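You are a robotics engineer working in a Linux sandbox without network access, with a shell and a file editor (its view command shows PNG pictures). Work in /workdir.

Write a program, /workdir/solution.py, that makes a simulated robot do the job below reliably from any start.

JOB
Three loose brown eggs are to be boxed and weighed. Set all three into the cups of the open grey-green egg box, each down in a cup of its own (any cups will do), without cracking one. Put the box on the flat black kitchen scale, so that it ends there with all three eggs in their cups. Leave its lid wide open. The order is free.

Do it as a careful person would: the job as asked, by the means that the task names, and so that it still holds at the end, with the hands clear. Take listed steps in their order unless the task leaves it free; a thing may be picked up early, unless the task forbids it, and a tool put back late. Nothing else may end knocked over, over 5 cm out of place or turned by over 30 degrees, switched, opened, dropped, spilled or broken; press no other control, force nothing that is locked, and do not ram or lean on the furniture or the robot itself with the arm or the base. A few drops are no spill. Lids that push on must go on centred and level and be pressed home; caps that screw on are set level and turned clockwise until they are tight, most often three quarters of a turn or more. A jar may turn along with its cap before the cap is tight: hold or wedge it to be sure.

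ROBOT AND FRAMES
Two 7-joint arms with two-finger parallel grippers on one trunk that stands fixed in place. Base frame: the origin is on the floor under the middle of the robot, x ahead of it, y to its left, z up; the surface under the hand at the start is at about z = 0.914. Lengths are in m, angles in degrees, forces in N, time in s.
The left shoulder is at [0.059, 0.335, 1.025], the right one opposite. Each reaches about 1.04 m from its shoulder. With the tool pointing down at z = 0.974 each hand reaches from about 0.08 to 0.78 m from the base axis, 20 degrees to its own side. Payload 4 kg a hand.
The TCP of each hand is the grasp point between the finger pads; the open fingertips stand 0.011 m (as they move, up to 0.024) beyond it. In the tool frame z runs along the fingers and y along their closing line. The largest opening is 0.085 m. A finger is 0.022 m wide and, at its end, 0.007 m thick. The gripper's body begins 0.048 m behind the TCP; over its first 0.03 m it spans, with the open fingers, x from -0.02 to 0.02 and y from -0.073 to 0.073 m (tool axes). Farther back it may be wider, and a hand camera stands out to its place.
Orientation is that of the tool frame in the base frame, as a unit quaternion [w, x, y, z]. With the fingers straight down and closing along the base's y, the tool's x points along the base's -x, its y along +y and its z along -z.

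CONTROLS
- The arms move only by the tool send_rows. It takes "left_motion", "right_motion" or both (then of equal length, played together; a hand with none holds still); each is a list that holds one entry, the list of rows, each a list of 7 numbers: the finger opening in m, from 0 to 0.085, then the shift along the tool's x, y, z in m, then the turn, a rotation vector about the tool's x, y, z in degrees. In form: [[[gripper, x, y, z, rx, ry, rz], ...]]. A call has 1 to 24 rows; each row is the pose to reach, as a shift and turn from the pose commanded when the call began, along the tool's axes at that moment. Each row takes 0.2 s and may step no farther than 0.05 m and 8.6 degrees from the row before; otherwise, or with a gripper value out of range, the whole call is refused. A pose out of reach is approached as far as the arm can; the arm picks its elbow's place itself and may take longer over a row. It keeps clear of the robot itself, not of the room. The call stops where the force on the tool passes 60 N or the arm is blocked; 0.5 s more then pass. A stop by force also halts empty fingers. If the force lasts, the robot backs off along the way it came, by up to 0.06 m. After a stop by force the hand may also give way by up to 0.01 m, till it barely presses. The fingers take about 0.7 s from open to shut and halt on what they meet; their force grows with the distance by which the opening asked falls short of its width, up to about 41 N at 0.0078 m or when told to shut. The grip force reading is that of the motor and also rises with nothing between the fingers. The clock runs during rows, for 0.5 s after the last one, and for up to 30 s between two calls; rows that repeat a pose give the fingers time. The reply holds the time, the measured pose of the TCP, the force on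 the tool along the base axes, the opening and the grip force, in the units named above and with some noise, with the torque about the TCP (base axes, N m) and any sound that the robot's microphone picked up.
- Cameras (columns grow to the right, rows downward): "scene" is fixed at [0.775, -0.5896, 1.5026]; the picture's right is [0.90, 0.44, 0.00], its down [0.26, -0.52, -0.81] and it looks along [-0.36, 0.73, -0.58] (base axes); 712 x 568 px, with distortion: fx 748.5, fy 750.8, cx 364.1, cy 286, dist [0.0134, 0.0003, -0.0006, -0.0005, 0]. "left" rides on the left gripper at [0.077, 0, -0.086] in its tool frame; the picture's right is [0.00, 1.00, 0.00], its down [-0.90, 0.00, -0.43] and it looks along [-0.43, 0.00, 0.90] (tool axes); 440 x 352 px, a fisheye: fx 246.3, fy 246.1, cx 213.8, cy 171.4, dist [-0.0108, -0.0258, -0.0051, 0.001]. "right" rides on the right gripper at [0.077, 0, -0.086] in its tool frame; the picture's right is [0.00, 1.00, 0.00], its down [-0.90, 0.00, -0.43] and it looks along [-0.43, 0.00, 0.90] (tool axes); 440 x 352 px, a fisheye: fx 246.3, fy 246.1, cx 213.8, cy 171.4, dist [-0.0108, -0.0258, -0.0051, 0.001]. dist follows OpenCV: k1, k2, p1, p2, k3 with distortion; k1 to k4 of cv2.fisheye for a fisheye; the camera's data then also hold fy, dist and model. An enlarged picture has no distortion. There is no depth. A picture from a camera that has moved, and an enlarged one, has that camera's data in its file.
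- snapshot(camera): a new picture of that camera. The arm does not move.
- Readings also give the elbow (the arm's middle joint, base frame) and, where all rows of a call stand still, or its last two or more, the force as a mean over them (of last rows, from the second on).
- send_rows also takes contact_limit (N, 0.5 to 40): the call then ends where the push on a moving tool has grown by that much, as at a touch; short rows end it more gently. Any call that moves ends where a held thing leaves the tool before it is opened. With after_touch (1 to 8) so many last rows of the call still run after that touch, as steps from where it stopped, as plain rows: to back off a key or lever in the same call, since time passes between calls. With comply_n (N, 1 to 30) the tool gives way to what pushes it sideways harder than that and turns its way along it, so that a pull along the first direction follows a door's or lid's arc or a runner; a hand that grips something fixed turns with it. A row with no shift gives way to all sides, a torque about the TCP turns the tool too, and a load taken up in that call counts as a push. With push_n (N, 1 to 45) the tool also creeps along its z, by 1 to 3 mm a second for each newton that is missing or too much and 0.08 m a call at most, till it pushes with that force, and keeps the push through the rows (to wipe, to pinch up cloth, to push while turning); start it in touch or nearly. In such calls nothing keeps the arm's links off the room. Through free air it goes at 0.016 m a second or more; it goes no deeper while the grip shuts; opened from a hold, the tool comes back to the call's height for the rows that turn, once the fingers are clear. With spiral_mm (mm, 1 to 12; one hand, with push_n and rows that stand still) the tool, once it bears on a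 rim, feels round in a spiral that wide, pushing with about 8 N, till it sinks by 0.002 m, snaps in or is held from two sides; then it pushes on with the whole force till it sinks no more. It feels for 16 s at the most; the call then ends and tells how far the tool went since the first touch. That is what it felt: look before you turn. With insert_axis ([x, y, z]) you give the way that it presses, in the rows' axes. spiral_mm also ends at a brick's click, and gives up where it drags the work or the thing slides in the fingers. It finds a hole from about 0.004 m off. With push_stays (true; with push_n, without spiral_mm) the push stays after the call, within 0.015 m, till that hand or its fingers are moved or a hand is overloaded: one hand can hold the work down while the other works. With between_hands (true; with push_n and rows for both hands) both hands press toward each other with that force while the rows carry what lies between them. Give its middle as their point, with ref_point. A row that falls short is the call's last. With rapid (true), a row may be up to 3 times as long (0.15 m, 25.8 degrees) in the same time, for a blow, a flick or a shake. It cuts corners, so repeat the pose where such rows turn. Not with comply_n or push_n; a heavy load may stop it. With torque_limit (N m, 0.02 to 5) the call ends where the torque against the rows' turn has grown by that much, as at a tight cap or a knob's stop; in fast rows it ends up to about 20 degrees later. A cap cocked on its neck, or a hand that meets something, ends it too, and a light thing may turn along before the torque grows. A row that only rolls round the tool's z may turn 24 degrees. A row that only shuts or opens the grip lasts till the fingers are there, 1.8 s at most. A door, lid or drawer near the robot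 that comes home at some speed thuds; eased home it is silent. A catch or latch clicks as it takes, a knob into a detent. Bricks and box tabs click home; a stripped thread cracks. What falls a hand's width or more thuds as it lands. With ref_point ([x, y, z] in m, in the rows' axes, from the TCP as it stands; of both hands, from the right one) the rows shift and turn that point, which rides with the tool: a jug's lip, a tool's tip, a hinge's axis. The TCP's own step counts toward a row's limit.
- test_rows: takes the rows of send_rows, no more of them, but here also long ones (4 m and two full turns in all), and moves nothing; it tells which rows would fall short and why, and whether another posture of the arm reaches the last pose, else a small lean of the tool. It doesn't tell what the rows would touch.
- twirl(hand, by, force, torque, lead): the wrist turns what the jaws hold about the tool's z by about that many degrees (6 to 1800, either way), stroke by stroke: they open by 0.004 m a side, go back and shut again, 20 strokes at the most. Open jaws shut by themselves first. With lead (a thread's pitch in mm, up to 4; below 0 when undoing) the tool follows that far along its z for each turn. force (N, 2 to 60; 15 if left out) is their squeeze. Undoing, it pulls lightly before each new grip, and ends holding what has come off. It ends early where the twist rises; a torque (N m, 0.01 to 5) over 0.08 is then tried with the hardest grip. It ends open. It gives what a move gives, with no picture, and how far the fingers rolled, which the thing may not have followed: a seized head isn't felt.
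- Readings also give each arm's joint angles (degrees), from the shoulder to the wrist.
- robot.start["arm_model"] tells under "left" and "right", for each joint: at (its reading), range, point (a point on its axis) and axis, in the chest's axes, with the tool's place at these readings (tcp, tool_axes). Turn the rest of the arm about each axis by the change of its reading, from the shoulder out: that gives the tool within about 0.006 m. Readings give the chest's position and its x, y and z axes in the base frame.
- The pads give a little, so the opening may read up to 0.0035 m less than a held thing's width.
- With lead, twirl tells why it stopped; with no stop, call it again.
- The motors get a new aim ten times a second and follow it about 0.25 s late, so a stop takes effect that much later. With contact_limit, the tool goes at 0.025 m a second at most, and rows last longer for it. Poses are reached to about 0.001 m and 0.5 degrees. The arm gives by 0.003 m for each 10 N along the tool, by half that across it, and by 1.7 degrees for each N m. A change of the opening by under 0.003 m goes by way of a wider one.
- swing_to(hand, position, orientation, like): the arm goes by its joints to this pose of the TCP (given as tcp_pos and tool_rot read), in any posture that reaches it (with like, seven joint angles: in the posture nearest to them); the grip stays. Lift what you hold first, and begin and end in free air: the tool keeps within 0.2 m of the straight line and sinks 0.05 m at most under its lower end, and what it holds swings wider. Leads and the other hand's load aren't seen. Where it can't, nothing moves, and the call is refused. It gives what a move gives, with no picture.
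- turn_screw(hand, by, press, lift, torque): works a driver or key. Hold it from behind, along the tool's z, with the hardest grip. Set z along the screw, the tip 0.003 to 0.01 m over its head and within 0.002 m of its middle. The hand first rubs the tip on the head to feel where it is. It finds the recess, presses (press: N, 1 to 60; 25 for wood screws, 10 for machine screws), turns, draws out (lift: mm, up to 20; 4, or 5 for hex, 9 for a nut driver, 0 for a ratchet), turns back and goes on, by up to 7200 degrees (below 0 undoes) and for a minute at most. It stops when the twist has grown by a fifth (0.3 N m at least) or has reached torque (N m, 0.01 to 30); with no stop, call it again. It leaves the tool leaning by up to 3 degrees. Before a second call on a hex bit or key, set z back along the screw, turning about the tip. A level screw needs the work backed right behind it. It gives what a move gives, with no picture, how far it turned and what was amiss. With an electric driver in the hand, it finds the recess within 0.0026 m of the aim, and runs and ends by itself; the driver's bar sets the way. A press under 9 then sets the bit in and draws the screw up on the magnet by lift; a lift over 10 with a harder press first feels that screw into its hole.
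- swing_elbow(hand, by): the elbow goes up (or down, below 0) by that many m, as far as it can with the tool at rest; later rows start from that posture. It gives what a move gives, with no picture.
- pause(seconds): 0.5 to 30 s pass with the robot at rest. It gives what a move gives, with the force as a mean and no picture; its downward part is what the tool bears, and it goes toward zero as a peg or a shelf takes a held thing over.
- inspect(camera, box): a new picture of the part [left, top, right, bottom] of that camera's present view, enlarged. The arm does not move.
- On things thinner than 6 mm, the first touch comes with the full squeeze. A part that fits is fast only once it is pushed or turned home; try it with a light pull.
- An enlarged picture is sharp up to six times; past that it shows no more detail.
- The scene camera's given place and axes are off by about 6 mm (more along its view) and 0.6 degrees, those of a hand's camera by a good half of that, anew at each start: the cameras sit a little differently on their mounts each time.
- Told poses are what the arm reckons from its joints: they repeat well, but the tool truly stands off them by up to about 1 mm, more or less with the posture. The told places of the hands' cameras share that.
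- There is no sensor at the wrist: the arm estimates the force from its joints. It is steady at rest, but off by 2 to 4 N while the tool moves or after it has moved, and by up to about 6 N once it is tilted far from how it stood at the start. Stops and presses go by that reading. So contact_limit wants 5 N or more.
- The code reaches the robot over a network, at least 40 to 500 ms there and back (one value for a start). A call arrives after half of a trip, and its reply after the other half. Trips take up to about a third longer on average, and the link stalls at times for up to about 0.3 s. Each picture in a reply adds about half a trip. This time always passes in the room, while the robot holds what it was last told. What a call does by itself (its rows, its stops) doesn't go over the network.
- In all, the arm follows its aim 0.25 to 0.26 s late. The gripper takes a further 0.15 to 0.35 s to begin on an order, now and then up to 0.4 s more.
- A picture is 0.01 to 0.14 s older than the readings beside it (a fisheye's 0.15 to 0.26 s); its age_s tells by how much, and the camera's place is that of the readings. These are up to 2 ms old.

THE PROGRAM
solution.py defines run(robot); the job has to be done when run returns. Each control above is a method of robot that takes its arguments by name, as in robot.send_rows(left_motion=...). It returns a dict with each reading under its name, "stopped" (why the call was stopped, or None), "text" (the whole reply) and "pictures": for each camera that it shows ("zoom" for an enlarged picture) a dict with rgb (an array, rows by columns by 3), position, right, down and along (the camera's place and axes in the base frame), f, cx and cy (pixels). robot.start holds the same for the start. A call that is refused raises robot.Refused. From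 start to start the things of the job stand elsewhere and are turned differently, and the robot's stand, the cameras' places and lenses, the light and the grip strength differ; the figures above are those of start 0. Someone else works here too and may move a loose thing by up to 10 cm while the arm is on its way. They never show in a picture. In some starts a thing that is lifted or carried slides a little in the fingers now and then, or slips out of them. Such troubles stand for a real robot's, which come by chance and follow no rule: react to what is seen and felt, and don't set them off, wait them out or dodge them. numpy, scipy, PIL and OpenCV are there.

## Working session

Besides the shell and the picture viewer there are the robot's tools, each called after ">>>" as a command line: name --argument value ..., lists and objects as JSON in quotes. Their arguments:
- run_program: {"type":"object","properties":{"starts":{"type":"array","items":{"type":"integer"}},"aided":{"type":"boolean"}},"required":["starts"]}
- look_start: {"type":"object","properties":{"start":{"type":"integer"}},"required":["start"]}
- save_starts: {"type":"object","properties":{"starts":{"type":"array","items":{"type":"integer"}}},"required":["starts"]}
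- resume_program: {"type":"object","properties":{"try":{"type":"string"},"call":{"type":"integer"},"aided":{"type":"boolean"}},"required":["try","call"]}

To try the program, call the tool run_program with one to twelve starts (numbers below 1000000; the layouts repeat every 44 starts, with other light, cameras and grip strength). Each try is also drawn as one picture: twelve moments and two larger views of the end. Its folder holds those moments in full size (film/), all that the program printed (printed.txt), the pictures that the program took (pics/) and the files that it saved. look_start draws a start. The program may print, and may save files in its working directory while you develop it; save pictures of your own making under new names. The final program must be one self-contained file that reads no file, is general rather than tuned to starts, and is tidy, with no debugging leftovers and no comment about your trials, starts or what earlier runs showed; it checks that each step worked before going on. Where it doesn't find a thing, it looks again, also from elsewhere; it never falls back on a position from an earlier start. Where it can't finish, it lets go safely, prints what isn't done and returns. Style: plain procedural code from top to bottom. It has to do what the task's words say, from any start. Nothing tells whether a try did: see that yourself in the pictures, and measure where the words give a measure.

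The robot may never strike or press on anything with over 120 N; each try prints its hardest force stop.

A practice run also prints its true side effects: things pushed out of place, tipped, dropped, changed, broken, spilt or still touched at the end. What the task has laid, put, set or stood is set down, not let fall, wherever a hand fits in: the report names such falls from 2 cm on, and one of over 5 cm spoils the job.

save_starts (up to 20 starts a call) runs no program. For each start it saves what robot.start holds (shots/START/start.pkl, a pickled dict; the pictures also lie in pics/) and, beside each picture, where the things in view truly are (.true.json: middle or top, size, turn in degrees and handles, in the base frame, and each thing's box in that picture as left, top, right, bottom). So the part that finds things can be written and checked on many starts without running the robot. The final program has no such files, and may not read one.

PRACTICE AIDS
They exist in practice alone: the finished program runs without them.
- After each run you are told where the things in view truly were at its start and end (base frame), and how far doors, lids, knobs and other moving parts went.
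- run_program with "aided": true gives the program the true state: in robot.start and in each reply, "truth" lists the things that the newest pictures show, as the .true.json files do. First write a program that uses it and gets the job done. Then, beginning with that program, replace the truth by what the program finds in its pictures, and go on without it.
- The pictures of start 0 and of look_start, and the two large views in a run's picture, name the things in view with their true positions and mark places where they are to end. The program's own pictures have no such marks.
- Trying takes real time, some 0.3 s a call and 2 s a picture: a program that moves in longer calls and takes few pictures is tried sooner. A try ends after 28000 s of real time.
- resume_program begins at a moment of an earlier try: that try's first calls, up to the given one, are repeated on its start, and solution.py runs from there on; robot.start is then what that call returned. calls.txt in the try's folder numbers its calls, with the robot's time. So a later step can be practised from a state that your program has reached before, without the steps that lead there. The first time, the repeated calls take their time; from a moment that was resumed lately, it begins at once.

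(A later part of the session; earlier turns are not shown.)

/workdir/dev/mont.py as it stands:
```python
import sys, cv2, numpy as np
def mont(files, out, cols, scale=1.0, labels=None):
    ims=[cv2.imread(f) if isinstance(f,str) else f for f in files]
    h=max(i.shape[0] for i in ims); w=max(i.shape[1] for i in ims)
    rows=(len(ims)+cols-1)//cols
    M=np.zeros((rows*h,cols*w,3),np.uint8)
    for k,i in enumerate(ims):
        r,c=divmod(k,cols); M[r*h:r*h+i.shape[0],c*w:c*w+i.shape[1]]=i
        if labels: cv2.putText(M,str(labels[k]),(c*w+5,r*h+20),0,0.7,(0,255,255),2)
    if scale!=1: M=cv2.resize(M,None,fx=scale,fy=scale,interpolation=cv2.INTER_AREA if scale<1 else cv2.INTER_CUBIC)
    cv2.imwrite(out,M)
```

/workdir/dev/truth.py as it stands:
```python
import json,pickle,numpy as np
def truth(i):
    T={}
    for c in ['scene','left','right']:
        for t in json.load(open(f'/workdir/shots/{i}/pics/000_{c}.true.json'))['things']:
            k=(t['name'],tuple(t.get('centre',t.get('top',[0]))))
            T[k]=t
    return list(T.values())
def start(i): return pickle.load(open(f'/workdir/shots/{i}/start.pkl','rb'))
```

```bash
cd /workdir/dev; python3 -c "
from truth import *
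for i in range(6,44):
    T=truth(i); s=start(i)
    g=lambda n:[t for t in T if t['name']==n] or [dict(centre=[0,0,0],yaw=0,tilt=0,now=None)]
    b=g('egg box')[0]; l=g('egg box lid')[0]; sc=g('kitchen scale')[0]
    print(i,'box',b['centre'],b['yaw'],b['tilt'],'lid',l['now'],'sc',sc['centre'][:2],sc['yaw'],'eggs',[(*e['centre'][:2],int(e['yaw']),e['tilt']) for e in g('egg')])
print(set((t['name'],tuple(t.get('size',[]))) for i in range(44) for t in truth(i)))
for i in range(0,44,4):
    s=start(i); print(i,s['left_tcp_pos'],s['left_tool_rot'],s['right_tcp_pos'],s['right_tool_rot'],s['chest position'],s['pictures']['scene']['position'],s['pictures']['left']['f'],s['pictures']['left']['rgb'].shape,s['pictures']['scene']['rgb'].shape)
"
```

```text
6 box [0.634, -0.184, 0.943] -85.0 16 lid None sc [0, 0] 0 eggs [(0.745, 0.111, 37, 94), (0.594, 0.1, 104, 0), (0.516, -0.239, -74, 98)]
7 box [0.415, -0.064, 0.943] 155.0 16 lid 150.0 sc [0, 0] 0 eggs [(0.606, -0.044, 156, 102), (0.557, 0.061, -17, 0), (0.433, -0.361, -67, 95)]
8 box [0.594, -0.275, 0.943] -145.0 16 lid 150.0 sc [0.705, 0.18] -90.0 eggs [(0.354, 0.103, -95, 102), (0.447, -0.129, -66, 0), (0.464, -0.483, -92, 98)]
9 box [0.701, 0.036, 0.943] -121.0 16 lid None sc [0, 0] 0 eggs [(0.404, 0.041, 16, 102), (0.399, -0.016, 176, 0), (0.409, -0.107, -71, 98)]
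10 box [0.369, -0.123, 0.943] -170.0 16 lid 150.0 sc [0.655, 0.23] -90.0 eggs [(0.61, -0.045, -26, 102), (0.363, 0.008, 162, 0), (0.462, -0.349, -27, 98)]
11 box [0.653, -0.135, 0.943] -180.0 16 lid 150.0 sc [0.705, 0.28] -90.0 eggs [(0.604, 0.148, 158, 102), (0.658, 0.107, 85, 0), (0.565, -0.307, -72, 98)]
12 box [0.726, -0.207, 0.943] -96.0 16 lid None sc [0, 0] 0 eggs [(0.758, -0.014, -27, 102), (0.593, -0.02, 99, 0), (0.406, -0.249, -16, 95)]
13 box [0.595, -0.134, 0.943] 129.0 16 lid 150.0 sc [0, 0] 0 eggs [(0.592, 0.104, 149, 102), (0.388, -0.035, 94, 0), (0.365, -0.324, 130, 95)]
14 box [0.571, -0.165, 0.94] -75.0 11 lid 150.0 sc [0.705, 0.23] -90.0 eggs [(0.729, -0.066, -149, 8), (0.347, 0.056, 88, 0), (0.438, -0.046, -39, 98)]
15 box [0.719, -0.025, 0.943] 111.0 16 lid 150.0 sc [0.705, 0.28] -90.0 eggs [(0.736, 0.168, -95, 105), (0.654, 0.141, 148, 0), (0.426, -0.143, -44, 98)]
16 box [0.389, -0.234, 0.943] 43.0 16 lid 150.0 sc [0.705, 0.28] -90.0 eggs [(0.753, 0.064, 93, 102), (0.61, 0.139, 98, 0), (0.466, 0.017, -113, 98)]
17 box [0.571, -0.117, 0.943] -143.0 16 lid 150.0 sc [0.655, 0.23] -90.0 eggs [(0.529, 0.079, -123, 102), (0.381, -0.116, 96, 0), (0.534, -0.293, -71, 98)]
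18 box [0.752, -0.21, 0.943] -50.0 16 lid None sc [0.705, 0.23] -90.0 eggs [(0.349, 0.013, 9, 105), (0.558, -0.016, -91, 0), (0.502, -0.491, -145, 98)]
19 box [0.705, -0.127, 0.943] -59.0 16 lid None sc [0, 0] 0 eggs [(0.517, 0.012, 5, 102), (0.345, -0.144, 177, 0), (0.649, -0.253, 38, 98)]
20 box [0.645, -0.112, 0.943] -117.0 16 lid 150.0 sc [0, 0] 0 eggs [(0.718, 0.073, 142, 102), (0.371, 0.02, 88, 0), (0.516, -0.083, -44, 98)]
21 box [0.631, -0.235, 0.943] 163.0 16 lid 150.0 sc [0.755, 0.23] -90.0 eggs [(0.444, -0.051, -48, 90), (0.659, -0.1, 92, 0), (0.44, -0.451, 180, 98)]
22 box [0.707, -0.073, 0.943] -95.0 16 lid None sc [0, 0] 0 eggs [(0.541, -0.118, -164, 102), (0.58, -0.043, 88, 0), (0.61, -0.265, -93, 95)]
23 box [0.656, -0.093, 0.943] -128.0 16 lid 150.0 sc [0, 0] 0 eggs [(0.457, 0.02, 65, 102), (0.401, -0.177, -82, 0), (0.5, -0.491, 123, 95)]
24 box [0.734, -0.148, 0.943] -135.0 16 lid None sc [0.705, 0.18] -90.0 eggs [(0.532, -0.126, 125, 105), (0.364, 0.088, 87, 0), (0.455, -0.518, 135, 95)]
25 box [0.473, -0.208, 0.943] -51.0 16 lid 150.0 sc [0, 0] 0 eggs [(0.811, 0.077, 167, 102), (0.435, -0.066, 41, 0), (0.545, -0.47, 157, 98)]
26 box [0.726, -0.07, 0.943] -141.0 16 lid 150.0 sc [0.705, 0.23] -90.0 eggs [(0.529, 0.039, -9, 102), (0.453, 0.117, 47, 0), (0.453, -0.299, 39, 98)]
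27 box [0.754, -0.178, 0.943] -139.0 16 lid None sc [0, 0] 0 eggs [(0.667, 0.077, 76, 102), (0.411, -0.01, 123, 0), (0.63, -0.351, -127, 98)]
28 box [0.665, -0.214, 0.943] -3.0 16 lid 150.0 sc [0, 0] 0 eggs [(0.763, 0.061, -17, 102), (0.486, -0.047, -113, 0), (0.476, -0.25, 93, 98)]
29 box [0.675, -0.119, 0.943] -54.0 16 lid None sc [0, 0] 0 eggs [(0.701, 0.121, 143, 101), (0.439, -0.097, 24, 0), (0.447, -0.147, -51, 98)]
30 box [0.719, -0.122, 0.942] -1.0 15 lid 150.0 sc [0.705, 0.28] -90.0 eggs [(0.75, 0.057, 63, 100), (0.542, -0.064, 90, 0), (0.388, -0.203, 53, 95)]
31 box [0.668, -0.079, 0.943] 118.0 16 lid 150.0 sc [0, 0] 0 eggs [(0.45, 0.133, 14, 102), (0.5, 0.08, -90, 0), (0.738, -0.218, -106, 98)]
32 box [0.783, -0.165, 0.943] 9.0 16 lid 150.0 sc [0.705, 0.23] -90.0 eggs [(0.426, -0.115, -117, 102), (0.644, 0.109, 173, 0), (0.421, -0.387, 6, 95)]
33 box [0.741, -0.115, 0.941] 33.0 13 lid 150.0 sc [0.705, 0.18] -90.0 eggs [(0.615, 0.017, -22, 26), (0.418, 0.059, 99, 0), (0.419, -0.455, -131, 98)]
34 box [0.603, -0.064, 0.943] -50.0 16 lid 150.0 sc [0.705, 0.23] -90.0 eggs [(0.431, -0.051, -105, 105), (0.367, -0.09, 84, 0), (0.608, -0.237, -8, 95)]
35 box [0.682, -0.178, 0.943] 59.0 16 lid 150.0 sc [0, 0] 0 eggs [(0.419, -0.029, -155, 102), (0.393, 0.056, 4, 0), (0.518, -0.212, 61, 98)]
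36 box [0.681, -0.177, 0.943] 28.0 16 lid 150.0 sc [0, 0] 0 eggs [(0.581, 0.058, -14, 102), (0.512, 0.013, -86, 0), (0.442, -0.283, 138, 95)]
37 box [0.534, 0.012, 0.943] 142.0 16 lid 150.0 sc [0.655, 0.23] -90.0 eggs [(0.742, -0.013, 83, 102), (0.321, -0.162, -56, 0), (0.66, -0.221, -146, 98)]
38 box [0.661, -0.09, 0.943] -110.0 16 lid None sc [0.705, 0.23] -90.0 eggs [(0.478, -0.067, 148, 102), (0.375, -0.148, -95, 0), (0.604, -0.3, 164, 95)]
39 box [0.447, 0.004, 0.943] -90.0 16 lid 150.0 sc [0, 0] 0 eggs [(0.644, -0.021, -13, 102), (0.361, -0.184, -44, 0), (0.457, -0.306, 143, 95)]
40 box [0.793, -0.148, 0.943] -57.0 16 lid None sc [0, 0] 0 eggs [(0.657, 0.125, -115, 102), (0.531, -0.158, -103, 0), (0.479, -0.402, 90, 95)]
41 box [0.787, -0.125, 0.943] -165.0 16 lid None sc [0, 0] 0 eggs [(0.765, 0.166, 129, 102), (0.64, 0.131, -90, 0), (0.359, -0.337, -180, 98)]
42 box [0.629, -0.071, 0.943] -172.0 16 lid 150.0 sc [0.655, 0.23] -90.0 eggs [(0.621, 0.085, -178, 105), (0.368, -0.043, 14, 0), (0.439, -0.369, -32, 98)]
43 box [0.582, -0.019, 0.943] 66.0 16 lid 150.0 sc [0, 0] 0 eggs [(0.351, 0.024, -16, 102), (0.547, 0.156, -29, 0), (0.445, -0.278, -24, 95)]
{('kitchen scale tare button', ()), ('kitchen scale pan', (0.146, 0.14)), ('raw chicken nugget', (0.065, 0.044, 0.024)), ('raw chicken nugget', (0.066, 0.044, 0.025)), ('oven glove', (0.292, 0.18, 0.028)), ('egg', (0.042, 0.042, 0.055)), ('egg box', (0.156, 0.106, 0.034)), ('trivet', (0.18, 0.18, 0.018)), ('kitchen scale', (0.17, 0.22, 0.018)), ('skimmer', (0.344, 0.105, 0.019)), ('tea towel', ()), ('egg box lid', ())}
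0 [0.4217, 0.1834, 1.139] [0.0, 0.0, 1.0, 0.0] [0.4289, -0.1661, 1.139] [0.0, 0.0, 1.0, 0.0] [-0.0001, 0.0001, 1.0248] [ 0.775  -0.5896  1.5026] 246.3 (352, 440, 3) (568, 712, 3)
4 [0.3662, 0.0832, 1.1384] [-0.001, 0.002, 1.0, 0.0] [0.3138, -0.2086, 1.2402] [0.001, 0.0, 1.0, 0.001] [0.0, -0.0001, 1.0249] [ 0.6798 -0.845   1.6078] 246.3 (352, 440, 3) (568, 712, 3)
8 [0.4594, 0.005, 1.2111] [0.002, 0.001, 1.0, -0.002] [0.3758, -0.2663, 1.1393] [0.001, -0.002, 1.0, -0.001] [0.0001, -0.0, 1.0247] [0.989  0.3312 1.6845] 246.3 (352, 440, 3) (568, 712, 3)
12 [0.3708, 0.0634, 1.1388] [0.0, 0.001, 1.0, 0.0] [0.318, -0.2009, 1.2109] [0.0, -0.001, 1.0, 0.0] [-0.0001, -0.0001, 1.0248] [0.9773 0.2745 1.7453] 246.3 (352, 440, 3) (568, 712, 3)
16 [0.4304, 0.1624, 1.1388] [0.0, 0.0, 1.0, 0.0] [0.3977, -0.2309, 1.1394] [0.001, -0.001, 1.0, 0.0] [-0.0001, 0.0001, 1.0248] [ 0.9008 -0.4445  1.7572] 246.3 (352, 440, 3) (568, 712, 3)
20 [0.357, 0.1182, 1.1892] [0.0, 0.0, 1.0, 0.0] [0.3994, -0.2282, 1.1391] [0.0, 0.001, 1.0, 0.0] [0.0, 0.0002, 1.0247] [0.9082 0.659  1.5022] 246.3 (352, 440, 3) (568, 712, 3)
24 [0.3722, 0.056, 1.1386] [0.0, -0.001, 1.0, 0.0] [0.3663, -0.2766, 1.1637] [0.0, 0.0, 1.0, 0.0] [-0.0, 0.0001, 1.0247] [0.9971 0.4744 1.5566] 246.3 (352, 440, 3) (568, 712, 3)
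28 [0.3486, 0.5285, 1.1397] [0.001, 0.0, 1.0, 0.001] [0.3318, -0.1771, 1.2106] [0.0, 0.0, 1.0, 0.0] [0.0, -0.0, 1.0249] [0.8795 1.1571 1.7745] 246.3 (352, 440, 3) (568, 712, 3)
32 [0.3668, 0.0844, 1.1795] [-0.001, 0.0, 1.0, 0.0] [0.4089, -0.2106, 1.1394] [0.001, 0.001, 1.0, 0.001] [-0.0002, 0.0002, 1.0249] [0.7139 0.4271 1.7925] 246.3 (352, 440, 3) (568, 712, 3)
36 [0.3604, 0.1069, 1.1985] [0.001, 0.001, 1.0, 0.0] [0.3211, -0.196, 1.2025] [0.0, 0.0, 1.0, 0.0] [0.0001, 0.0001, 1.0247] [0.8823 0.5815 1.5203] 246.3 (352, 440, 3) (568, 712, 3)
40 [0.3433, 0.5337, 1.1389] [0.0, 0.0, 1.0, 0.0] [0.4016, -0.2243, 1.169] [0.001, 0.001, 1.0, 0.0] [0.0, 0.0001, 1.0248] [ 0.8605 -0.6079  1.8164] 246.3 (352, 440, 3) (568, 712, 3)
```

```bash
cd /workdir; cat > dev/lib0.py <<'E'
import numpy as np, pickle, time
from scipy.spatial.transform import Rotation as Rot
def q2R(q): return Rot.from_quat([q[1],q[2],q[3],q[0]]).as_matrix()
def R2q(R):
    q=Rot.from_matrix(R).as_quat(); return [float(q[3]),float(q[0]),float(q[1]),float(q[2])]
DOWN=np.diag([-1.,1,-1])
def Rz(a): return Rot.from_euler('z',a,degrees=True).as_matrix()
def Ry(a): return Rot.from_euler('y',a,degrees=True).as_matrix()
def Rx(a): return Rot.from_euler('x',a,degrees=True).as_matrix()
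S={}
def pose(h): return np.array(S['r'][h+'_tcp_pos']),q2R(S['r'][h+'_tool_rot'])
def go(robot,h,p,R,g,step=0.045,ang=8,hold=0,**kw):
    while True:
        p0,R0=pose(h)
        d=R0.T@(np.array(p)-p0); w=Rot.from_matrix(R0.T@R).as_rotvec(degrees=True)
        n=max(1,int(np.ceil(max(np.linalg.norm(d)/step,np.linalg.norm(w)/ang))))
        m=min(n,24-hold)
        rows=[[g,*map(float,d*k/n),*map(float,w*k/n)] for k in range(1,m+1)]
        rows+=[rows[-1]]*hold
        t=time.time()
        r=robot.send_rows(**{h+'_motion':[rows]},**kw); S['r']=r
        print('go',h,np.round(p,4),'->',r[h+'_tcp_pos'],'F',r[h+'_wrist_force'],'gap',r[h+'_finger_gap'],r[h+'_grasp_force'],r['stopped'],list(r['pictures']),'clk',r['clock'],round(time.time()-t,1))
        if m==n or r['stopped']: return r
E
cat dev/lib0.py > solution.py; cat >> solution.py <<'E'
def run(robot):
    S['r']=robot.start
    print(robot.start.keys())
    print(robot.start['truth'])
    out=[]
    r=go(robot,'left',[0.40,0.35,1.2],DOWN,0.085)
    print(r['text']); print(r.keys())
    r=go(robot,'right',[0.66,-0.03,1.12],Rz(-16)@DOWN@Ry(25),0.085,hold=2)
    print(r['text'])
    r=robot.snapshot(camera='right'); out.append(r); print(r['text'])
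    r=robot.inspect(camera='right',box=[110,30,330,230]); out.append(r); print(r['text'])
    print({k:(v.shape if k=='rgb' else v) for k,v in r['pictures']['zoom'].items()})
    r=robot.inspect(camera='scene',box=[360,300,620,500]); out.append(r)
    r=robot.inspect(camera='scene',box=[430,360,620,500]); out.append(r)
    r=go(robot,'right',[0.72,-0.045,1.05],Rz(-16)@DOWN@Ry(25),0.085,hold=2)
    r=robot.snapshot(camera='right'); out.append(r)
    r=robot.inspect(camera='right',box=[90,30,350,230]); out.append(r)
    pickle.dump(out,open('out.pkl','wb'))
E
```

```text
(no output)
```

>>> run_program --starts '[0]' --aided true

```text
start 0: the program ran to its end; ended at 5 s after 9 calls; force stops 0; side effects: eggs doesn't lie flat; picture: runs/004_start0/film.png
truly, at the start (base frame, m): egg middle [0.518, -0.094, 0.934], turned 111.0 degrees; egg box middle [0.696, -0.039, 0.943], turned 74.0 degrees; egg middle [0.534, 0.113, 0.933], turned 66.0 degrees; egg middle [0.386, -0.197, 0.933], turned -9.0 degrees; kitchen scale pan top [0.673, 0.23, 0.932], turned -90.0 degrees; kitchen scale tare button middle [0.569, 0.175, 0.933], slid to -0.0 (shut 0.0, open 0.002); tea towel middle [0.399, 0.31, 0.917], its own corners [[0.304, 0.172, 0.915], [0.31, 0.171, 0.917], [0.31, 0.181, 0.918], [0.307, 0.182, 0.919]], 26% lying open; egg box lid middle [0.587, -0.007, 0.935], turned to 150.0 degrees (shut 0.0, open 150.0); kitchen scale middle [0.655, 0.23, 0.923], turned -90.0 degrees; skimmer middle [0.715, -0.385, 0.923], turned 1.0 degrees; oven glove middle [0.699, 0.471, 0.928], turned 5.0 degrees
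truly, at the end (base frame, m): egg middle [0.518, -0.094, 0.934], turned 111.0 degrees; egg box middle [0.696, -0.039, 0.943], turned 74.0 degrees; egg middle [0.534, 0.113, 0.933], turned 66.0 degrees; egg middle [0.386, -0.197, 0.933], turned -9.0 degrees; kitchen scale pan top [0.673, 0.23, 0.932], turned -90.0 degrees; egg box lid middle [0.587, -0.007, 0.935], turned to 150.0 degrees (shut 0.0, open 150.0); tea towel middle [0.399, 0.31, 0.917], its own corners [[0.304, 0.172, 0.915], [0.31, 0.171, 0.917], [0.31, 0.181, 0.918], [0.307, 0.182, 0.919]], 26% lying open; kitchen scale tare button middle [0.569, 0.175, 0.933], slid to -0.0 (shut 0.0, open 0.002); trivet middle [0.44, 0.62, 0.923], turned -90.0 degrees; skimmer middle [0.715, -0.385, 0.923], turned 1.0 degrees; kitchen scale middle [0.655, 0.23, 0.923], turned -90.0 degrees; oven glove middle [0.699, 0.471, 0.928], turned 5.0 degrees; dip dish middle [0.93, -0.05, 0.929], turned -90.0 degrees
truly, parts that move: kitchen scale tare button slides from 0 (shut) to 2 (open) mm: -0 at the start, -0 to -0 on the way, -0 at the end; egg box lid turns from 0 (shut) to 150 (open) degrees: 150 at the start, 150 to 150 on the way, 150 at the end
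eft_grasp_force: 0.1
left_joint angles: [-49.2, 9.2, -55.7, 72.3, 7.6, 102.3, 175.4]
left_elbow: [0.0941, 0.3819, 1.441]
right_tcp_pos: [0.4289, -0.1662, 1.139]
right_tool_rot: [0.0, 0.0, 1.0, 0.0]
right_wrist_force: [0.1, -0.4, -0.8]
right_ft_torque: [-0.03, 0.08, -0.01]
right_finger_gap: 0.0851
right_grasp_force: 0.1
right_joint angles: [-0.5, 15.0, -33.6, 74.6, 8.3, 92.9, 148.2]
right_elbow: [0.1659, -0.3369, 1.4319]
left joints allow a turn about the tool's z of: [0.0, -350.0]
chest position: [-0.0001, 0.0001, 1.0248]
chest axes: [[1.0, 0.0, 0.0], [0.0, 1.0, 0.0], [0.0, 0.0, 1.0]]
dict_keys(['stopped', 'text', 'clock', 'left_tcp_pos', 'left_tool_rot', 'left_wrist_force', 'left_ft_torque', 'left_finger_gap', 'left_grasp_force', 'left_joint angles', 'left_elbow', 'right_tcp_pos', 'right_tool_rot', 'right_wrist_force', 'right_ft_torque', 'right_finger_gap', 'right_grasp_force', 'right_joint angles', 'right_elbow', "left joints allow a turn about the tool's z of", 'chest position', 'chest axes', 'truth', 'pictures'])
go right [ 0.66 -0.03  1.12] -> [0.5396, -0.1, 1.1285] F [0.4, -0.9, -0.2] gap 0.0851 0.1 None [] clk 3.6 2.5
clock: 3.6
left_tcp_pos: [0.4001, 0.35, 1.1998]
left_tool_rot: [0.0, 0.0, 1.0, 0.0]
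left_wrist_force: [-1.2, -1.0, -0.3]
left_ft_torque: [0.11, -0.1, 0.21]
left_finger_gap: 0.0851
left_grasp_force: 0.1
left_joint angles: [-48.9, 9.2, -55.6, 72.3, 7.7, 102.4, 175.3]
left_elbow: [0.0949, 0.3821, 1.4411]
right_tcp_pos: [0.5396, -0.1, 1.1285]
right_tool_rot: [-0.105, 0.067, 0.992, 0.016]
right_wrist_force: [0.4, -0.9, -0.2]
right_ft_torque: [0.04, -0.03, -0.07]
right_finger_gap: 0.0851
right_grasp_force: 0.1
right_joint angles: [18.3, 43.3, -12.6, 28.9, 0.9, 117.7, 144.4]
right_elbow: [0.3351, -0.2449, 1.332]
right hand out of reach, approached as far as the arm can: row 3 (row 3: joint 6 at its end (1 is at the shoulder); short by 0.005 m and 1.0 degrees)
right joints allow a turn about the tool's z of: [320.0, -30.0]
chest position: [-0.0001, 0.0001, 1.0248]
chest axes: [[1.0, 0.0, 0.0], [0.0, 1.0, 0.0], [0.0, 0.0, 1.0]]
taken
1.60 times; it has an f, cx and cy of its own
{'position': array([ 0.4817, -0.0944,  1.2288]), 'right': array([0.1343, 0.9908, 0.0173]), 'down': array([ 0.9632, -0.1346,  0.2326]), 'along': array([ 0.2328, -0.0145, -0.9724]), 'f': 393.4, 'cx': 204.8, 'cy': 310.8, 'age_s': 0.167, 'rgb': (440, 440, 3)}
go right [ 0.72  -0.045  1.05 ] -> [0.5434, -0.0994, 1.1259] F [0.3, -0.5, -0.5] gap 0.0851 0.0 None [] clk 4.8 1.3
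```

```bash
cd /workdir; ls -R runs/004_start0; cat runs/004_start0/calls.txt; head -c 3000 runs/004_start0/printed.txt
```

```text
runs/004_start0:
calls.txt
film
film.png
out.pkl
pics
printed.txt
solution.py

runs/004_start0/film:
00_0s.png
01_0s.png
02_0s.png
03_0s.png
04_0s.png
05_0s.png
06_5s.png
07_5s.png
08_5s.png
09_5s.png
10_5s.png
11_5s.png

runs/004_start0/pics:
000_left.json
000_left.png
000_right.json
000_right.png
000_scene.json
000_scene.png
003_right.json
003_right.png
004_zoom.json
004_zoom.png
005_zoom.json
005_zoom.png
006_zoom.json
006_zoom.png
008_right.json
008_right.png
009_zoom.json
009_zoom.png
1 1.8 s send_rows
2 3.6 s send_rows
3 3.7 s snapshot
4 3.8 s inspect
5 3.9 s inspect
6 4.0 s inspect
7 4.8 s send_rows
8 4.9 s snapshot
9 5.0 s inspect
dict_keys(['stopped', 'text', 'clock', 'left_tcp_pos', 'left_tool_rot', 'left_wrist_force', 'left_ft_torque', 'left_finger_gap', 'left_grasp_force', 'left_joint angles', 'left_elbow', 'right_tcp_pos', 'right_tool_rot', 'right_wrist_force', 'right_ft_torque', 'right_finger_gap', 'right_grasp_force', 'right_joint angles', 'right_elbow', 'chest position', 'chest axes', 'truth', 'pictures', 'arm_model'])
[{'name': 'egg', 'centre': [0.518, -0.094, 0.934], 'size': [0.042, 0.042, 0.055], 'yaw': 111.0, 'tilt': 90, 'foot_top_z': [0.906, 0.962]}, {'name': 'egg box', 'centre': [0.696, -0.039, 0.943], 'size': [0.156, 0.106, 0.034], 'yaw': 74.0, 'tilt': 16, 'foot_top_z': [0.912, 0.974]}, {'name': 'egg', 'centre': [0.534, 0.113, 0.933], 'size': [0.042, 0.042, 0.055], 'yaw': 66.0, 'tilt': 98, 'foot_top_z': [0.901, 0.966]}, {'name': 'egg', 'centre': [0.386, -0.197, 0.933], 'size': [0.042, 0.042, 0.055], 'yaw': -9.0, 'tilt': 98, 'foot_top_z': [0.901, 0.966]}, {'name': 'kitchen scale pan', 'top': [0.673, 0.23, 0.932], 'size':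 [0.146, 0.14], 'yaw': -90.0}, {'name': 'kitchen scale tare button', 'centre': [0.569, 0.175, 0.933], 'handles': [[0.569, 0.175, 0.935]], 'moves': 'slides', 'axis': [0.0, 0.0, -1.0], 'now': -0.0, 'shut_open': [0.0, 0.002]}, {'name': 'tea towel', 'centre': [0.399, 0.31, 0.917], 'corners': [[0.496, 0.175, 0.915], [0.497, 0.448, 0.915], [0.307, 0.446, 0.916], [0.304, 0.172, 0.915]], 'top_z': 0.93, 'own_corners': [[0.304, 0.172, 0.915], [0.31, 0.171, 0.917], [0.31, 0.181, 0.918], [0.307, 0.182, 0.919]], 'lies_open': 0.26}, {'name': 'egg box lid', 'centre': [0.587, -0.007, 0.935], 'handles': [[0.539, 0.007, 0.968]], 'moves': 'turns', 'axis': [-0.28, -0.96, 0.0], 'pivot': [0.642, -0.023, 0.946], 'now': 150.0, 'shut_open': [0.0, 150.0]}, {'name': 'kitchen scale', 'centre': [0.655, 0.23, 0.923], 'size': [0.17, 0.22, 0.018], 'yaw': -90.0, 'tilt': 0, 'foot_top_z': [0.914, 0.932]}, {'name': 'skimmer', 'centre': [0.715, -0.385, 0.923], 'size': [0.344, 0.105, 0.019], 'yaw': 1.0, 'tilt': 0, 'foot_top_z': [0.914, 0.933], 'handles': [[0.601, -0.387, 0.922]]}, {'name': 'oven glove', 'centre': [0.699, 0.471, 0.928], 'size': [0.292, 0.18, 0.028], 'yaw': 5.0, 'tilt': 0, 'foot_top_z': [0.914, 0.942]}]
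go left [0.4  0.35 1.2 ] -> [0.4002, 0.3503, 1.2] F [-1.8, -0.4, -0.6] gap 0.0851 0.1 None [] clk 1.8 2.1
clock: 1.8
left_tcp_pos: [0.4002, 0.3503, 1.2]
left_tool_rot: [0.001, 0.0, 1.0, -0.002]
left_wrist_force: [-1.8, -0.4, -0.6]
left_ft_torque: [0.14, -0.26, -0.02]
left_finger_gap: 0.0851
left_grasp_force: 0.1
left_joint angles: [-49.2, 9.2, -55.7, 72.3, 7.6, 102.3, 175.4]
left_elbow: [0.0941, 0.3819, 1.441]
right_tcp_pos: [0.4289, -0.1662, 1.139]
right_tool_rot: [0.0, 0.0, 1.0, 0.0]
right_wrist_force: [0.1, -0.4, -0.8]
right_ft_torque: [-0.03, 0.08, -0.01]
right_finger_gap: 0.0851
right_grasp_force: 0.1
right_joint angles: [-0.5, 15.0, -33.6, 74.6, 8.3, 92.9, 148.2]
right_elbow: [0.1659, -0.3369, 1.4319]
left joints allow a turn about the tool's z of: [0.0, -350.0
```

```bash
cd /workdir/dev; python3 -c "
from mont import mont
p='../runs/004_start0/pics/'
mont([p+'005_zoom.png',p+'006_zoom.png'],'a.png',2,1.3)
"
```

```text
(no output)
```

View /workdir/dev/a.png

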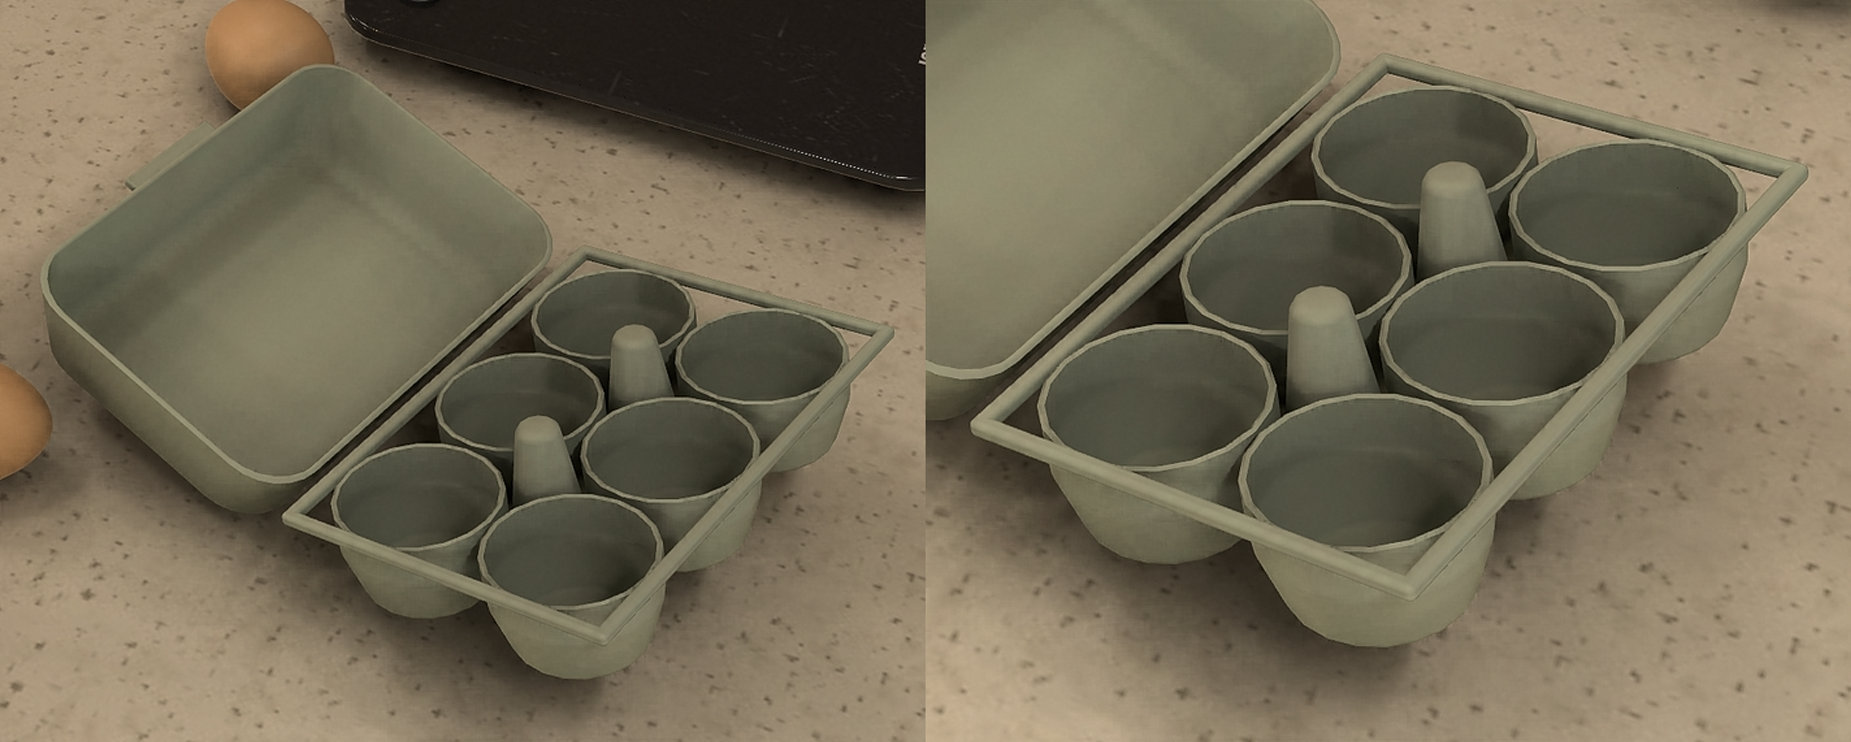

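```bash
cd /workdir/dev; cat > kin.py <<'E'
def rodr(axis, ang):
    x,y,z=axis; K=np.array([[0,-z,y],[z,0,-x],[-y,x,0]])
    return np.eye(3)+np.sin(ang)*K+(1-np.cos(ang))*K@K
def arm(start,h):
    m=start['arm_model'][h]; c=np.array(start['chest position']); A=np.array(start['chest axes']).T
    ax=np.array(m['axis'])@A.T; ax/=np.linalg.norm(ax,axis=1)[:,None]
    T=A@np.array(m['tool_axes']).T
    return dict(at=np.radians(m['at']),lim=np.radians(m['range']),pt=np.array(m['point'])@A.T+c,ax=ax,tcp=A@np.array(m['tcp'])+c,R=Rot.from_matrix(T).as_matrix())
def fk(m,q):
    R=np.eye(3); t=np.zeros(3); P=np.empty((7,3)); X=np.empty((7,3))
    for i in range(7):
        P[i]=R@m['pt'][i]+t; X[i]=R@m['ax'][i]
        r=rodr(m['ax'][i],q[i]-m['at'][i])
        t=t+R@(m['pt'][i]-r@m['pt'][i]); R=R@r
    return R@m['tcp']+t,R@m['R'],P,X
def ik(m,p,R,q0,margin=4,it=60):
    q=np.array(q0,float); lo=m['lim'][:,0]+np.radians(margin); hi=m['lim'][:,1]-np.radians(margin)
    for k in range(it):
        t,Rq,P,X=fk(m,q)
        e=np.r_[p-t,0.3*Rot.from_matrix(R@Rq.T).as_rotvec()]
        if np.linalg.norm(e)<3e-4: return q
        J=np.vstack([np.cross(X,t-P).T,0.3*X.T])
        free=np.ones(7,bool)
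        for _ in range(3):
            Jf=J*free; dq=Jf.T@np.linalg.solve(Jf@Jf.T+1e-4*np.eye(6),e)
            bad=((q<=lo)&(dq<0))|((q>=hi)&(dq>0))
            if not bad.any(): break
            free&=~bad
        q=np.clip(q+dq*min(1,0.4/max(1e-9,abs(dq).max())),lo,hi)
    return None
E
cat lib0.py kin.py > lib.py; python3 -c "
from lib import *
from truth import *
s=start(0)
for h in ['left','right']:
    m=arm(s,h)
    print(np.round(fk(m,np.zeros(7))[2],4),np.round(fk(m,np.zeros(7))[3],3),fk(m,np.zeros(7))[0],np.round(fk(m,np.zeros(7))[1],3))
m=arm(s,'right'); print(fk(m,np.radians([18.3, 43.3, -12.6, 28.9, 0.9, 117.7, 144.4]))[0])
m=arm(s,'left'); print(fk(m,np.radians([-48.9, 9.2, -55.6, 72.3, 7.7, 102.4, 175.3]))[0])
"

```

```text
[[0.06   0.3301 0.8964]
 [0.06   0.3354 1.0248]
 [0.06   0.3418 1.2351]
 [0.0599 0.3355 1.4455]
 [0.0599 0.329  1.6539]
 [0.0599 0.329  1.7599]
 [0.06   0.3288 1.9273]] [[ 0.  0. -1.]
 [ 0.  1.  0.]
 [-0.  0.  1.]
 [ 0.  1. -0.]
 [-0.  0.  1.]
 [ 0.  1. -0.]
 [ 0.  0.  1.]] [0.0599552  0.32879516 2.06936478] [[-1. -0.  0.]
 [ 0. -1.  0.]
 [ 0.  0.  1.]]
[[ 0.0598 -0.3299  0.8964]
 [ 0.0599 -0.3353  1.0248]
 [ 0.0598 -0.3417  1.2352]
 [ 0.0598 -0.3353  1.4456]
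 [ 0.0598 -0.3289  1.654 ]
 [ 0.0598 -0.3287  1.76  ]
 [ 0.0598 -0.3286  1.9275]] [[ 0.  0.  1.]
 [ 0.  1.  0.]
 [-0. -0. -1.]
 [ 0.  1. -0.]
 [ 0.  0. -1.]
 [ 0.  1. -0.]
 [ 0. -0. -1.]] [ 0.05982289 -0.32868068  2.06949801] [[-1. -0. -0.]
 [ 0. -1.  0.]
 [-0.  0.  1.]]
[ 0.53980157 -0.10054911  1.12895909]
[0.39967232 0.35014856 1.19959806]
```

```bash
cd /workdir; cat > dev/cam.py <<'E'
import cv2
def project(pic,P):
    P=np.asarray(P,float)-pic['position']
    x,y,z=P@pic['right'],P@pic['down'],P@pic['along']
    k=pic.get('dist'); model=pic.get('model')
    if model=='fisheye':
        r=np.hypot(x,y)+1e-12; t=np.arctan2(r,z); t2=t*t
        s=t*(1+t2*(k[0]+t2*(k[1]+t2*(k[2]+t2*k[3]))))/r; u,v=x*s,y*s
    else:
        u,v=x/z,y/z
        if k is not None:
            r2=u*u+v*v; s=1+r2*(k[0]+r2*(k[1]+r2*k[4]))
            u,v=u*s+2*k[2]*u*v+k[3]*(r2+2*u*u),v*s+k[2]*(r2+2*v*v)+2*k[3]*u*v
    return np.stack([pic['f']*u+pic['cx'],pic.get('fy',pic['f'])*v+pic['cy']],-1)
def rays(pic,uv):
    uv=np.asarray(uv,float)
    a=(uv[...,0]-pic['cx'])/pic['f']; b=(uv[...,1]-pic['cy'])/pic.get('fy',pic['f'])
    k=pic.get('dist')
    if pic.get('model')=='fisheye':
        r=np.hypot(a,b)+1e-12; t=r.copy()
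        for _ in range(12):
            t2=t*t; t=r/(1+t2*(k[0]+t2*(k[1]+t2*(k[2]+t2*k[3]))))
        x,y,z=a/r*np.sin(t),b/r*np.sin(t),np.cos(t)
    else:
        x,y=a,b
        if k is not None:
            for _ in range(6):
                r2=x*x+y*y; s=1+r2*(k[0]+r2*(k[1]+r2*k[4]))
                x,y=(a-2*k[2]*x*y-k[3]*(r2+2*x*x))/s,(b-k[2]*(r2+2*y*y)-2*k[3]*x*y)/s
        z=np.ones_like(x)
    d=x[...,None]*pic['right']+y[...,None]*pic['down']+z[...,None]*pic['along']
    return d/np.linalg.norm(d,axis=-1,keepdims=True)
def on_plane(pic,uv,z):
    d=rays(pic,uv); return pic['position']+d*((z-pic['position'][2])/d[...,2:3])
E
cat > dev/help0.py <<'E'
def swing(robot,h,p,R,like=None):
    kw={} if like is None else dict(like=[float(x) for x in like])
    t=time.time()
    try: r=robot.swing_to(hand=h,position=[float(x) for x in p],orientation=R2q(R),**kw)
    except robot.Refused as e:
        print('refused',e); return None
    S['r']=r
    print('swing',h,np.round(p,3),r[h+'_tcp_pos'],r[h+'_joint angles'],r['stopped'],r['clock'],round(time.time()-t,1)); return r
def zoom_at(robot,cam,pic,P,rad):
    c=project(pic,P); w=rad/np.linalg.norm(np.array(P)-pic['position'])*pic['f']
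    H,W=pic['rgb'].shape[:2]
    box=[int(max(0,c[0]-w)),int(max(0,c[1]-w)),int(min(W,c[0]+w)),int(min(H,c[1]+w))]
    r=robot.inspect(camera=cam,box=box); S['r']=r; return r
E
cd dev; cat lib0.py kin.py cam.py help0.py > lib.py; cd ..; cp dev/lib.py solution.py; cat >> solution.py <<'E'
def run(robot):
    S['r']=robot.start
    sc=robot.start['pictures']['scene']
    out=[]
    go(robot,'left',[0.35,0.40,1.2],DOWN,0.085)
    c=sc['position']+0.62*sc['along']-0.06*sc['right']
    al=(c-sc['position']); al/=np.linalg.norm(al)
    z=sc['down']-al*(sc['down']@al); z/=np.linalg.norm(z)
    R=np.c_[np.cross(al,z),al,z]
    print(robot.test_rows(right_motion=[[[0.085,-0.3,0,0,0,0,0],[0.085,-0.5,0,0,0,0,0],[0.085,0,0,0.1,0,0,90]]]))
    for RR,gs in [(R,[0.085,0.042,0.0]),(R@Rz(90),[0.085,0.06,0.042,0.0])]:
        if swing(robot,'right',c+0.06*z,RR) is None: continue
        for g in gs:
            go(robot,'right',c+0.06*z,RR,g,hold=5)
            if g in(0.085,0.042): out.append(zoom_at(robot,'scene',sc,c-0.01*z,0.125))
            out.append(zoom_at(robot,'scene',sc,c+0.04*z,0.065))
    go(robot,'right',c+0.06*z,RR,0.085,hold=5)
    B=np.array([0.696,-0.039,0.945])
    for az,t,d in [(0,25,0.10),(-50,50,0.08),(60,40,0.08),(10,70,0.08)]:
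        R=Rz(az)@Ry(-t)@Rz(180)@DOWN
        along=R@np.array([-0.43,0,0.9]); cam=B+np.array([-0.03,0.01,0])-along*(0.16+d)
        p=cam-R@np.array([0.077,0,-0.086])
        if swing(robot,'right',p,R) is None: continue
        robot.pause(seconds=0.5)
        r=robot.snapshot(camera='right'); out.append(r); pic=r['pictures']['right']
        out.append(zoom_at(robot,'right',pic,B,0.09))
        out.append(zoom_at(robot,'right',pic,[0.587,-0.007,0.945],0.09))
    pickle.dump(out,open('out.pkl','wb'))
E
```

```text
(no output)
```

>>> run_program --starts '[0]' --aided true

```text
start 0: the program crashed; ended at 8 s after 6 calls; force stops 0; side effects: eggs doesn't lie flat; picture: runs/005_start0/film.png
truly, at the start (base frame, m): egg middle [0.518, -0.094, 0.934], turned 111.0 degrees; egg box middle [0.696, -0.039, 0.943], turned 74.0 degrees; egg middle [0.534, 0.113, 0.933], turned 66.0 degrees; egg middle [0.386, -0.197, 0.933], turned -9.0 degrees; kitchen scale pan top [0.673, 0.23, 0.932], turned -90.0 degrees; kitchen scale tare button middle [0.569, 0.175, 0.933], slid to -0.0 (shut 0.0, open 0.002); tea towel middle [0.399, 0.31, 0.917], its own corners [[0.304, 0.172, 0.915], [0.31, 0.171, 0.917], [0.31, 0.181, 0.918], [0.307, 0.182, 0.919]], 26% lying open; egg box lid middle [0.587, -0.007, 0.935], turned to 150.0 degrees (shut 0.0, open 150.0); kitchen scale middle [0.655, 0.23, 0.923], turned -90.0 degrees; skimmer middle [0.715, -0.385, 0.923], turned 1.0 degrees; oven glove middle [0.699, 0.471, 0.928], turned 5.0 degrees
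truly, at the end (base frame, m): egg middle [0.518, -0.094, 0.934], turned 111.0 degrees; egg box middle [0.696, -0.039, 0.943], turned 74.0 degrees; egg middle [0.534, 0.113, 0.933], turned 66.0 degrees; egg middle [0.386, -0.197, 0.933], turned -9.0 degrees; kitchen scale pan top [0.673, 0.23, 0.932], turned -90.0 degrees; egg box lid middle [0.587, -0.007, 0.935], turned to 150.0 degrees (shut 0.0, open 150.0); tea towel middle [0.399, 0.31, 0.917], its own corners [[0.304, 0.172, 0.915], [0.31, 0.171, 0.917], [0.31, 0.181, 0.918], [0.307, 0.182, 0.919]], 26% lying open; skimmer middle [0.715, -0.385, 0.923], turned 1.0 degrees; trivet middle [0.44, 0.62, 0.923], turned -90.0 degrees; raw chicken nugget middle [0.642, -0.536, 0.933], turned 94.0 degrees; kitchen scale tare button middle [0.569, 0.175, 0.933], slid to -0.0 (shut 0.0, open 0.002); raw chicken nugget middle [0.69, -0.536, 0.933], turned -87.0 degrees; raw chicken nugget middle [0.6, -0.57, 0.933], turned -89.0 degrees; dinner plate middle [0.665, -0.57, 0.926], turned -90.0 degrees; kitchen scale middle [0.655, 0.23, 0.923], turned -90.0 degrees; oven glove middle [0.699, 0.471, 0.928], turned 5.0 degrees
truly, parts that move: kitchen scale tare button slides from 0 (shut) to 2 (open) mm: -0 at the start, -0 to -0 on the way, -0 at the end; egg box lid turns from 0 (shut) to 150 (open) degrees: 150 at the start, 150 to 150 on the way, 150 at the end
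 'yaw': 66.0, 'tilt': 98, 'foot_top_z': [0.901, 0.966]}, {'name': 'egg', 'centre': [0.386, -0.197, 0.933], 'size': [0.042, 0.042, 0.055], 'yaw': -9.0, 'tilt': 98, 'foot_top_z': [0.901, 0.966]}, {'name': 'kitchen scale pan', 'top': [0.673, 0.23, 0.932], 'size': [0.146, 0.14], 'yaw': -90.0}, {'name': 'tea towel', 'centre': [0.399, 0.31, 0.917], 'corners': [[0.496, 0.175, 0.915], [0.497, 0.448, 0.915], [0.307, 0.446, 0.916], [0.304, 0.172, 0.915]], 'top_z': 0.93, 'own_corners': [[0.304, 0.172, 0.915], [0.31, 0.171, 0.917], [0.31, 0.181, 0.918], [0.307, 0.182, 0.919]], 'lies_open': 0.26}, {'name': 'egg box lid', 'centre': [0.587, -0.007, 0.935], 'handles': [[0.539, 0.007, 0.968]], 'moves': 'turns', 'axis': [-0.28, -0.96, 0.0], 'pivot': [0.642, -0.023, 0.946], 'now': 150.0, 'shut_open': [0.0, 150.0]}, {'name': 'trivet', 'centre': [0.44, 0.62, 0.923], 'size': [0.18, 0.18, 0.018], 'yaw': -90.0, 'tilt': 0, 'foot_top_z': [0.914, 0.932]}, {'name': 'kitchen scale tare button', 'centre': [0.569, 0.175, 0.933], 'handles': [[0.569, 0.175, 0.935]], 'moves': 'slides', 'axis': [0.0, 0.0, -1.0], 'now': -0.0, 'shut_open': [0.0, 0.002]}, {'name': 'skimmer', 'centre': [0.715, -0.385, 0.923], 'size': [0.344, 0.105, 0.019], 'yaw': 1.0, 'tilt': 0, 'foot_top_z': [0.914, 0.933], 'handles': [[0.601, -0.387, 0.922]]}, {'name': 'kitchen scale', 'centre': [0.655, 0.23, 0.923], 'size': [0.17, 0.22, 0.018], 'yaw': -90.0, 'tilt': 0, 'foot_top_z': [0.914, 0.932]}, {'name': 'oven glove', 'centre': [0.699, 0.471, 0.928], 'size': [0.292, 0.18, 0.028], 'yaw': 5.0, 'tilt': 0, 'foot_top_z': [0.914, 0.942]}], 'pictures': {}}
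swing right [ 0.515 -0.194  1.093] [0.515, -0.1939, 1.0932] [18.3, 27.6, -32.6, 76.8, 46.8, 95.3, 159.6] None 6.2 3.2
go right [ 0.5152 -0.1941  1.0931] -> [0.515, -0.1941, 1.0933] F [-0.8, -1.1, -1.9] gap 0.0851 0.1 None [] clk 8.0 2.8
Traceback (most recent call last):
  File "solution.py", line 114, in run
    go(robot,'right',c+0.06*z,RR,g,hold=5)
    ~~^^^^^^^^^^^^^^^^^^^^^^^^^^^^^^^^^^^^
  File "solution.py", line 14, in go
    p0,R0=pose(h)
          ~~~~^^^
  File "solution.py", line 11, in pose
    def pose(h): return np.array(S['r'][h+'_tcp_pos']),q2R(S['r'][h+'_tool_rot'])
                                 ~~~~~~^^^^^^^^^^^^^^
KeyError: 'right_tcp_pos'
```

```bash
cd /workdir; sed -i "s/r=robot.inspect(camera=cam,box=box); S\['r'\]=r; return r/r=robot.inspect(camera=cam,box=box); r['pose']=pose('right'); r['gap']=S['r']['right_finger_gap']; return r/" solution.py dev/help0.py dev/lib.py; grep -o "{'stopped.\{600\}" runs/005_start0/printed.txt | head -2; sed -i 's/^    print(robot.test_rows.*$//' solution.py
```

```text
{'stopped': None, 'text': 'right hand would fall short: row 1, 2, 3 (row 1: joint 6 at its end (1 is at the shoulder); short by 0.097 m and 0.0 degrees; another posture of the arm reaches the last pose)', 'right hand would fall short': 'row 1, 2, 3 (row 1: joint 6 at its end (1 is at the shoulder); short by 0.097 m and 0.0 degrees; another posture of the arm reaches the last pose)', 'truth': [{'name': 'egg', 'centre': [0.518, -0.094, 0.934], 'size': [0.042, 0.042, 0.055], 'yaw': 111.0, 'tilt': 90, 'foot_top_z': [0.906, 0.962]}, {'name': 'egg box', 'centre': [0.696, -0.039, 0.943], 'size': [0.156, 0.106
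```

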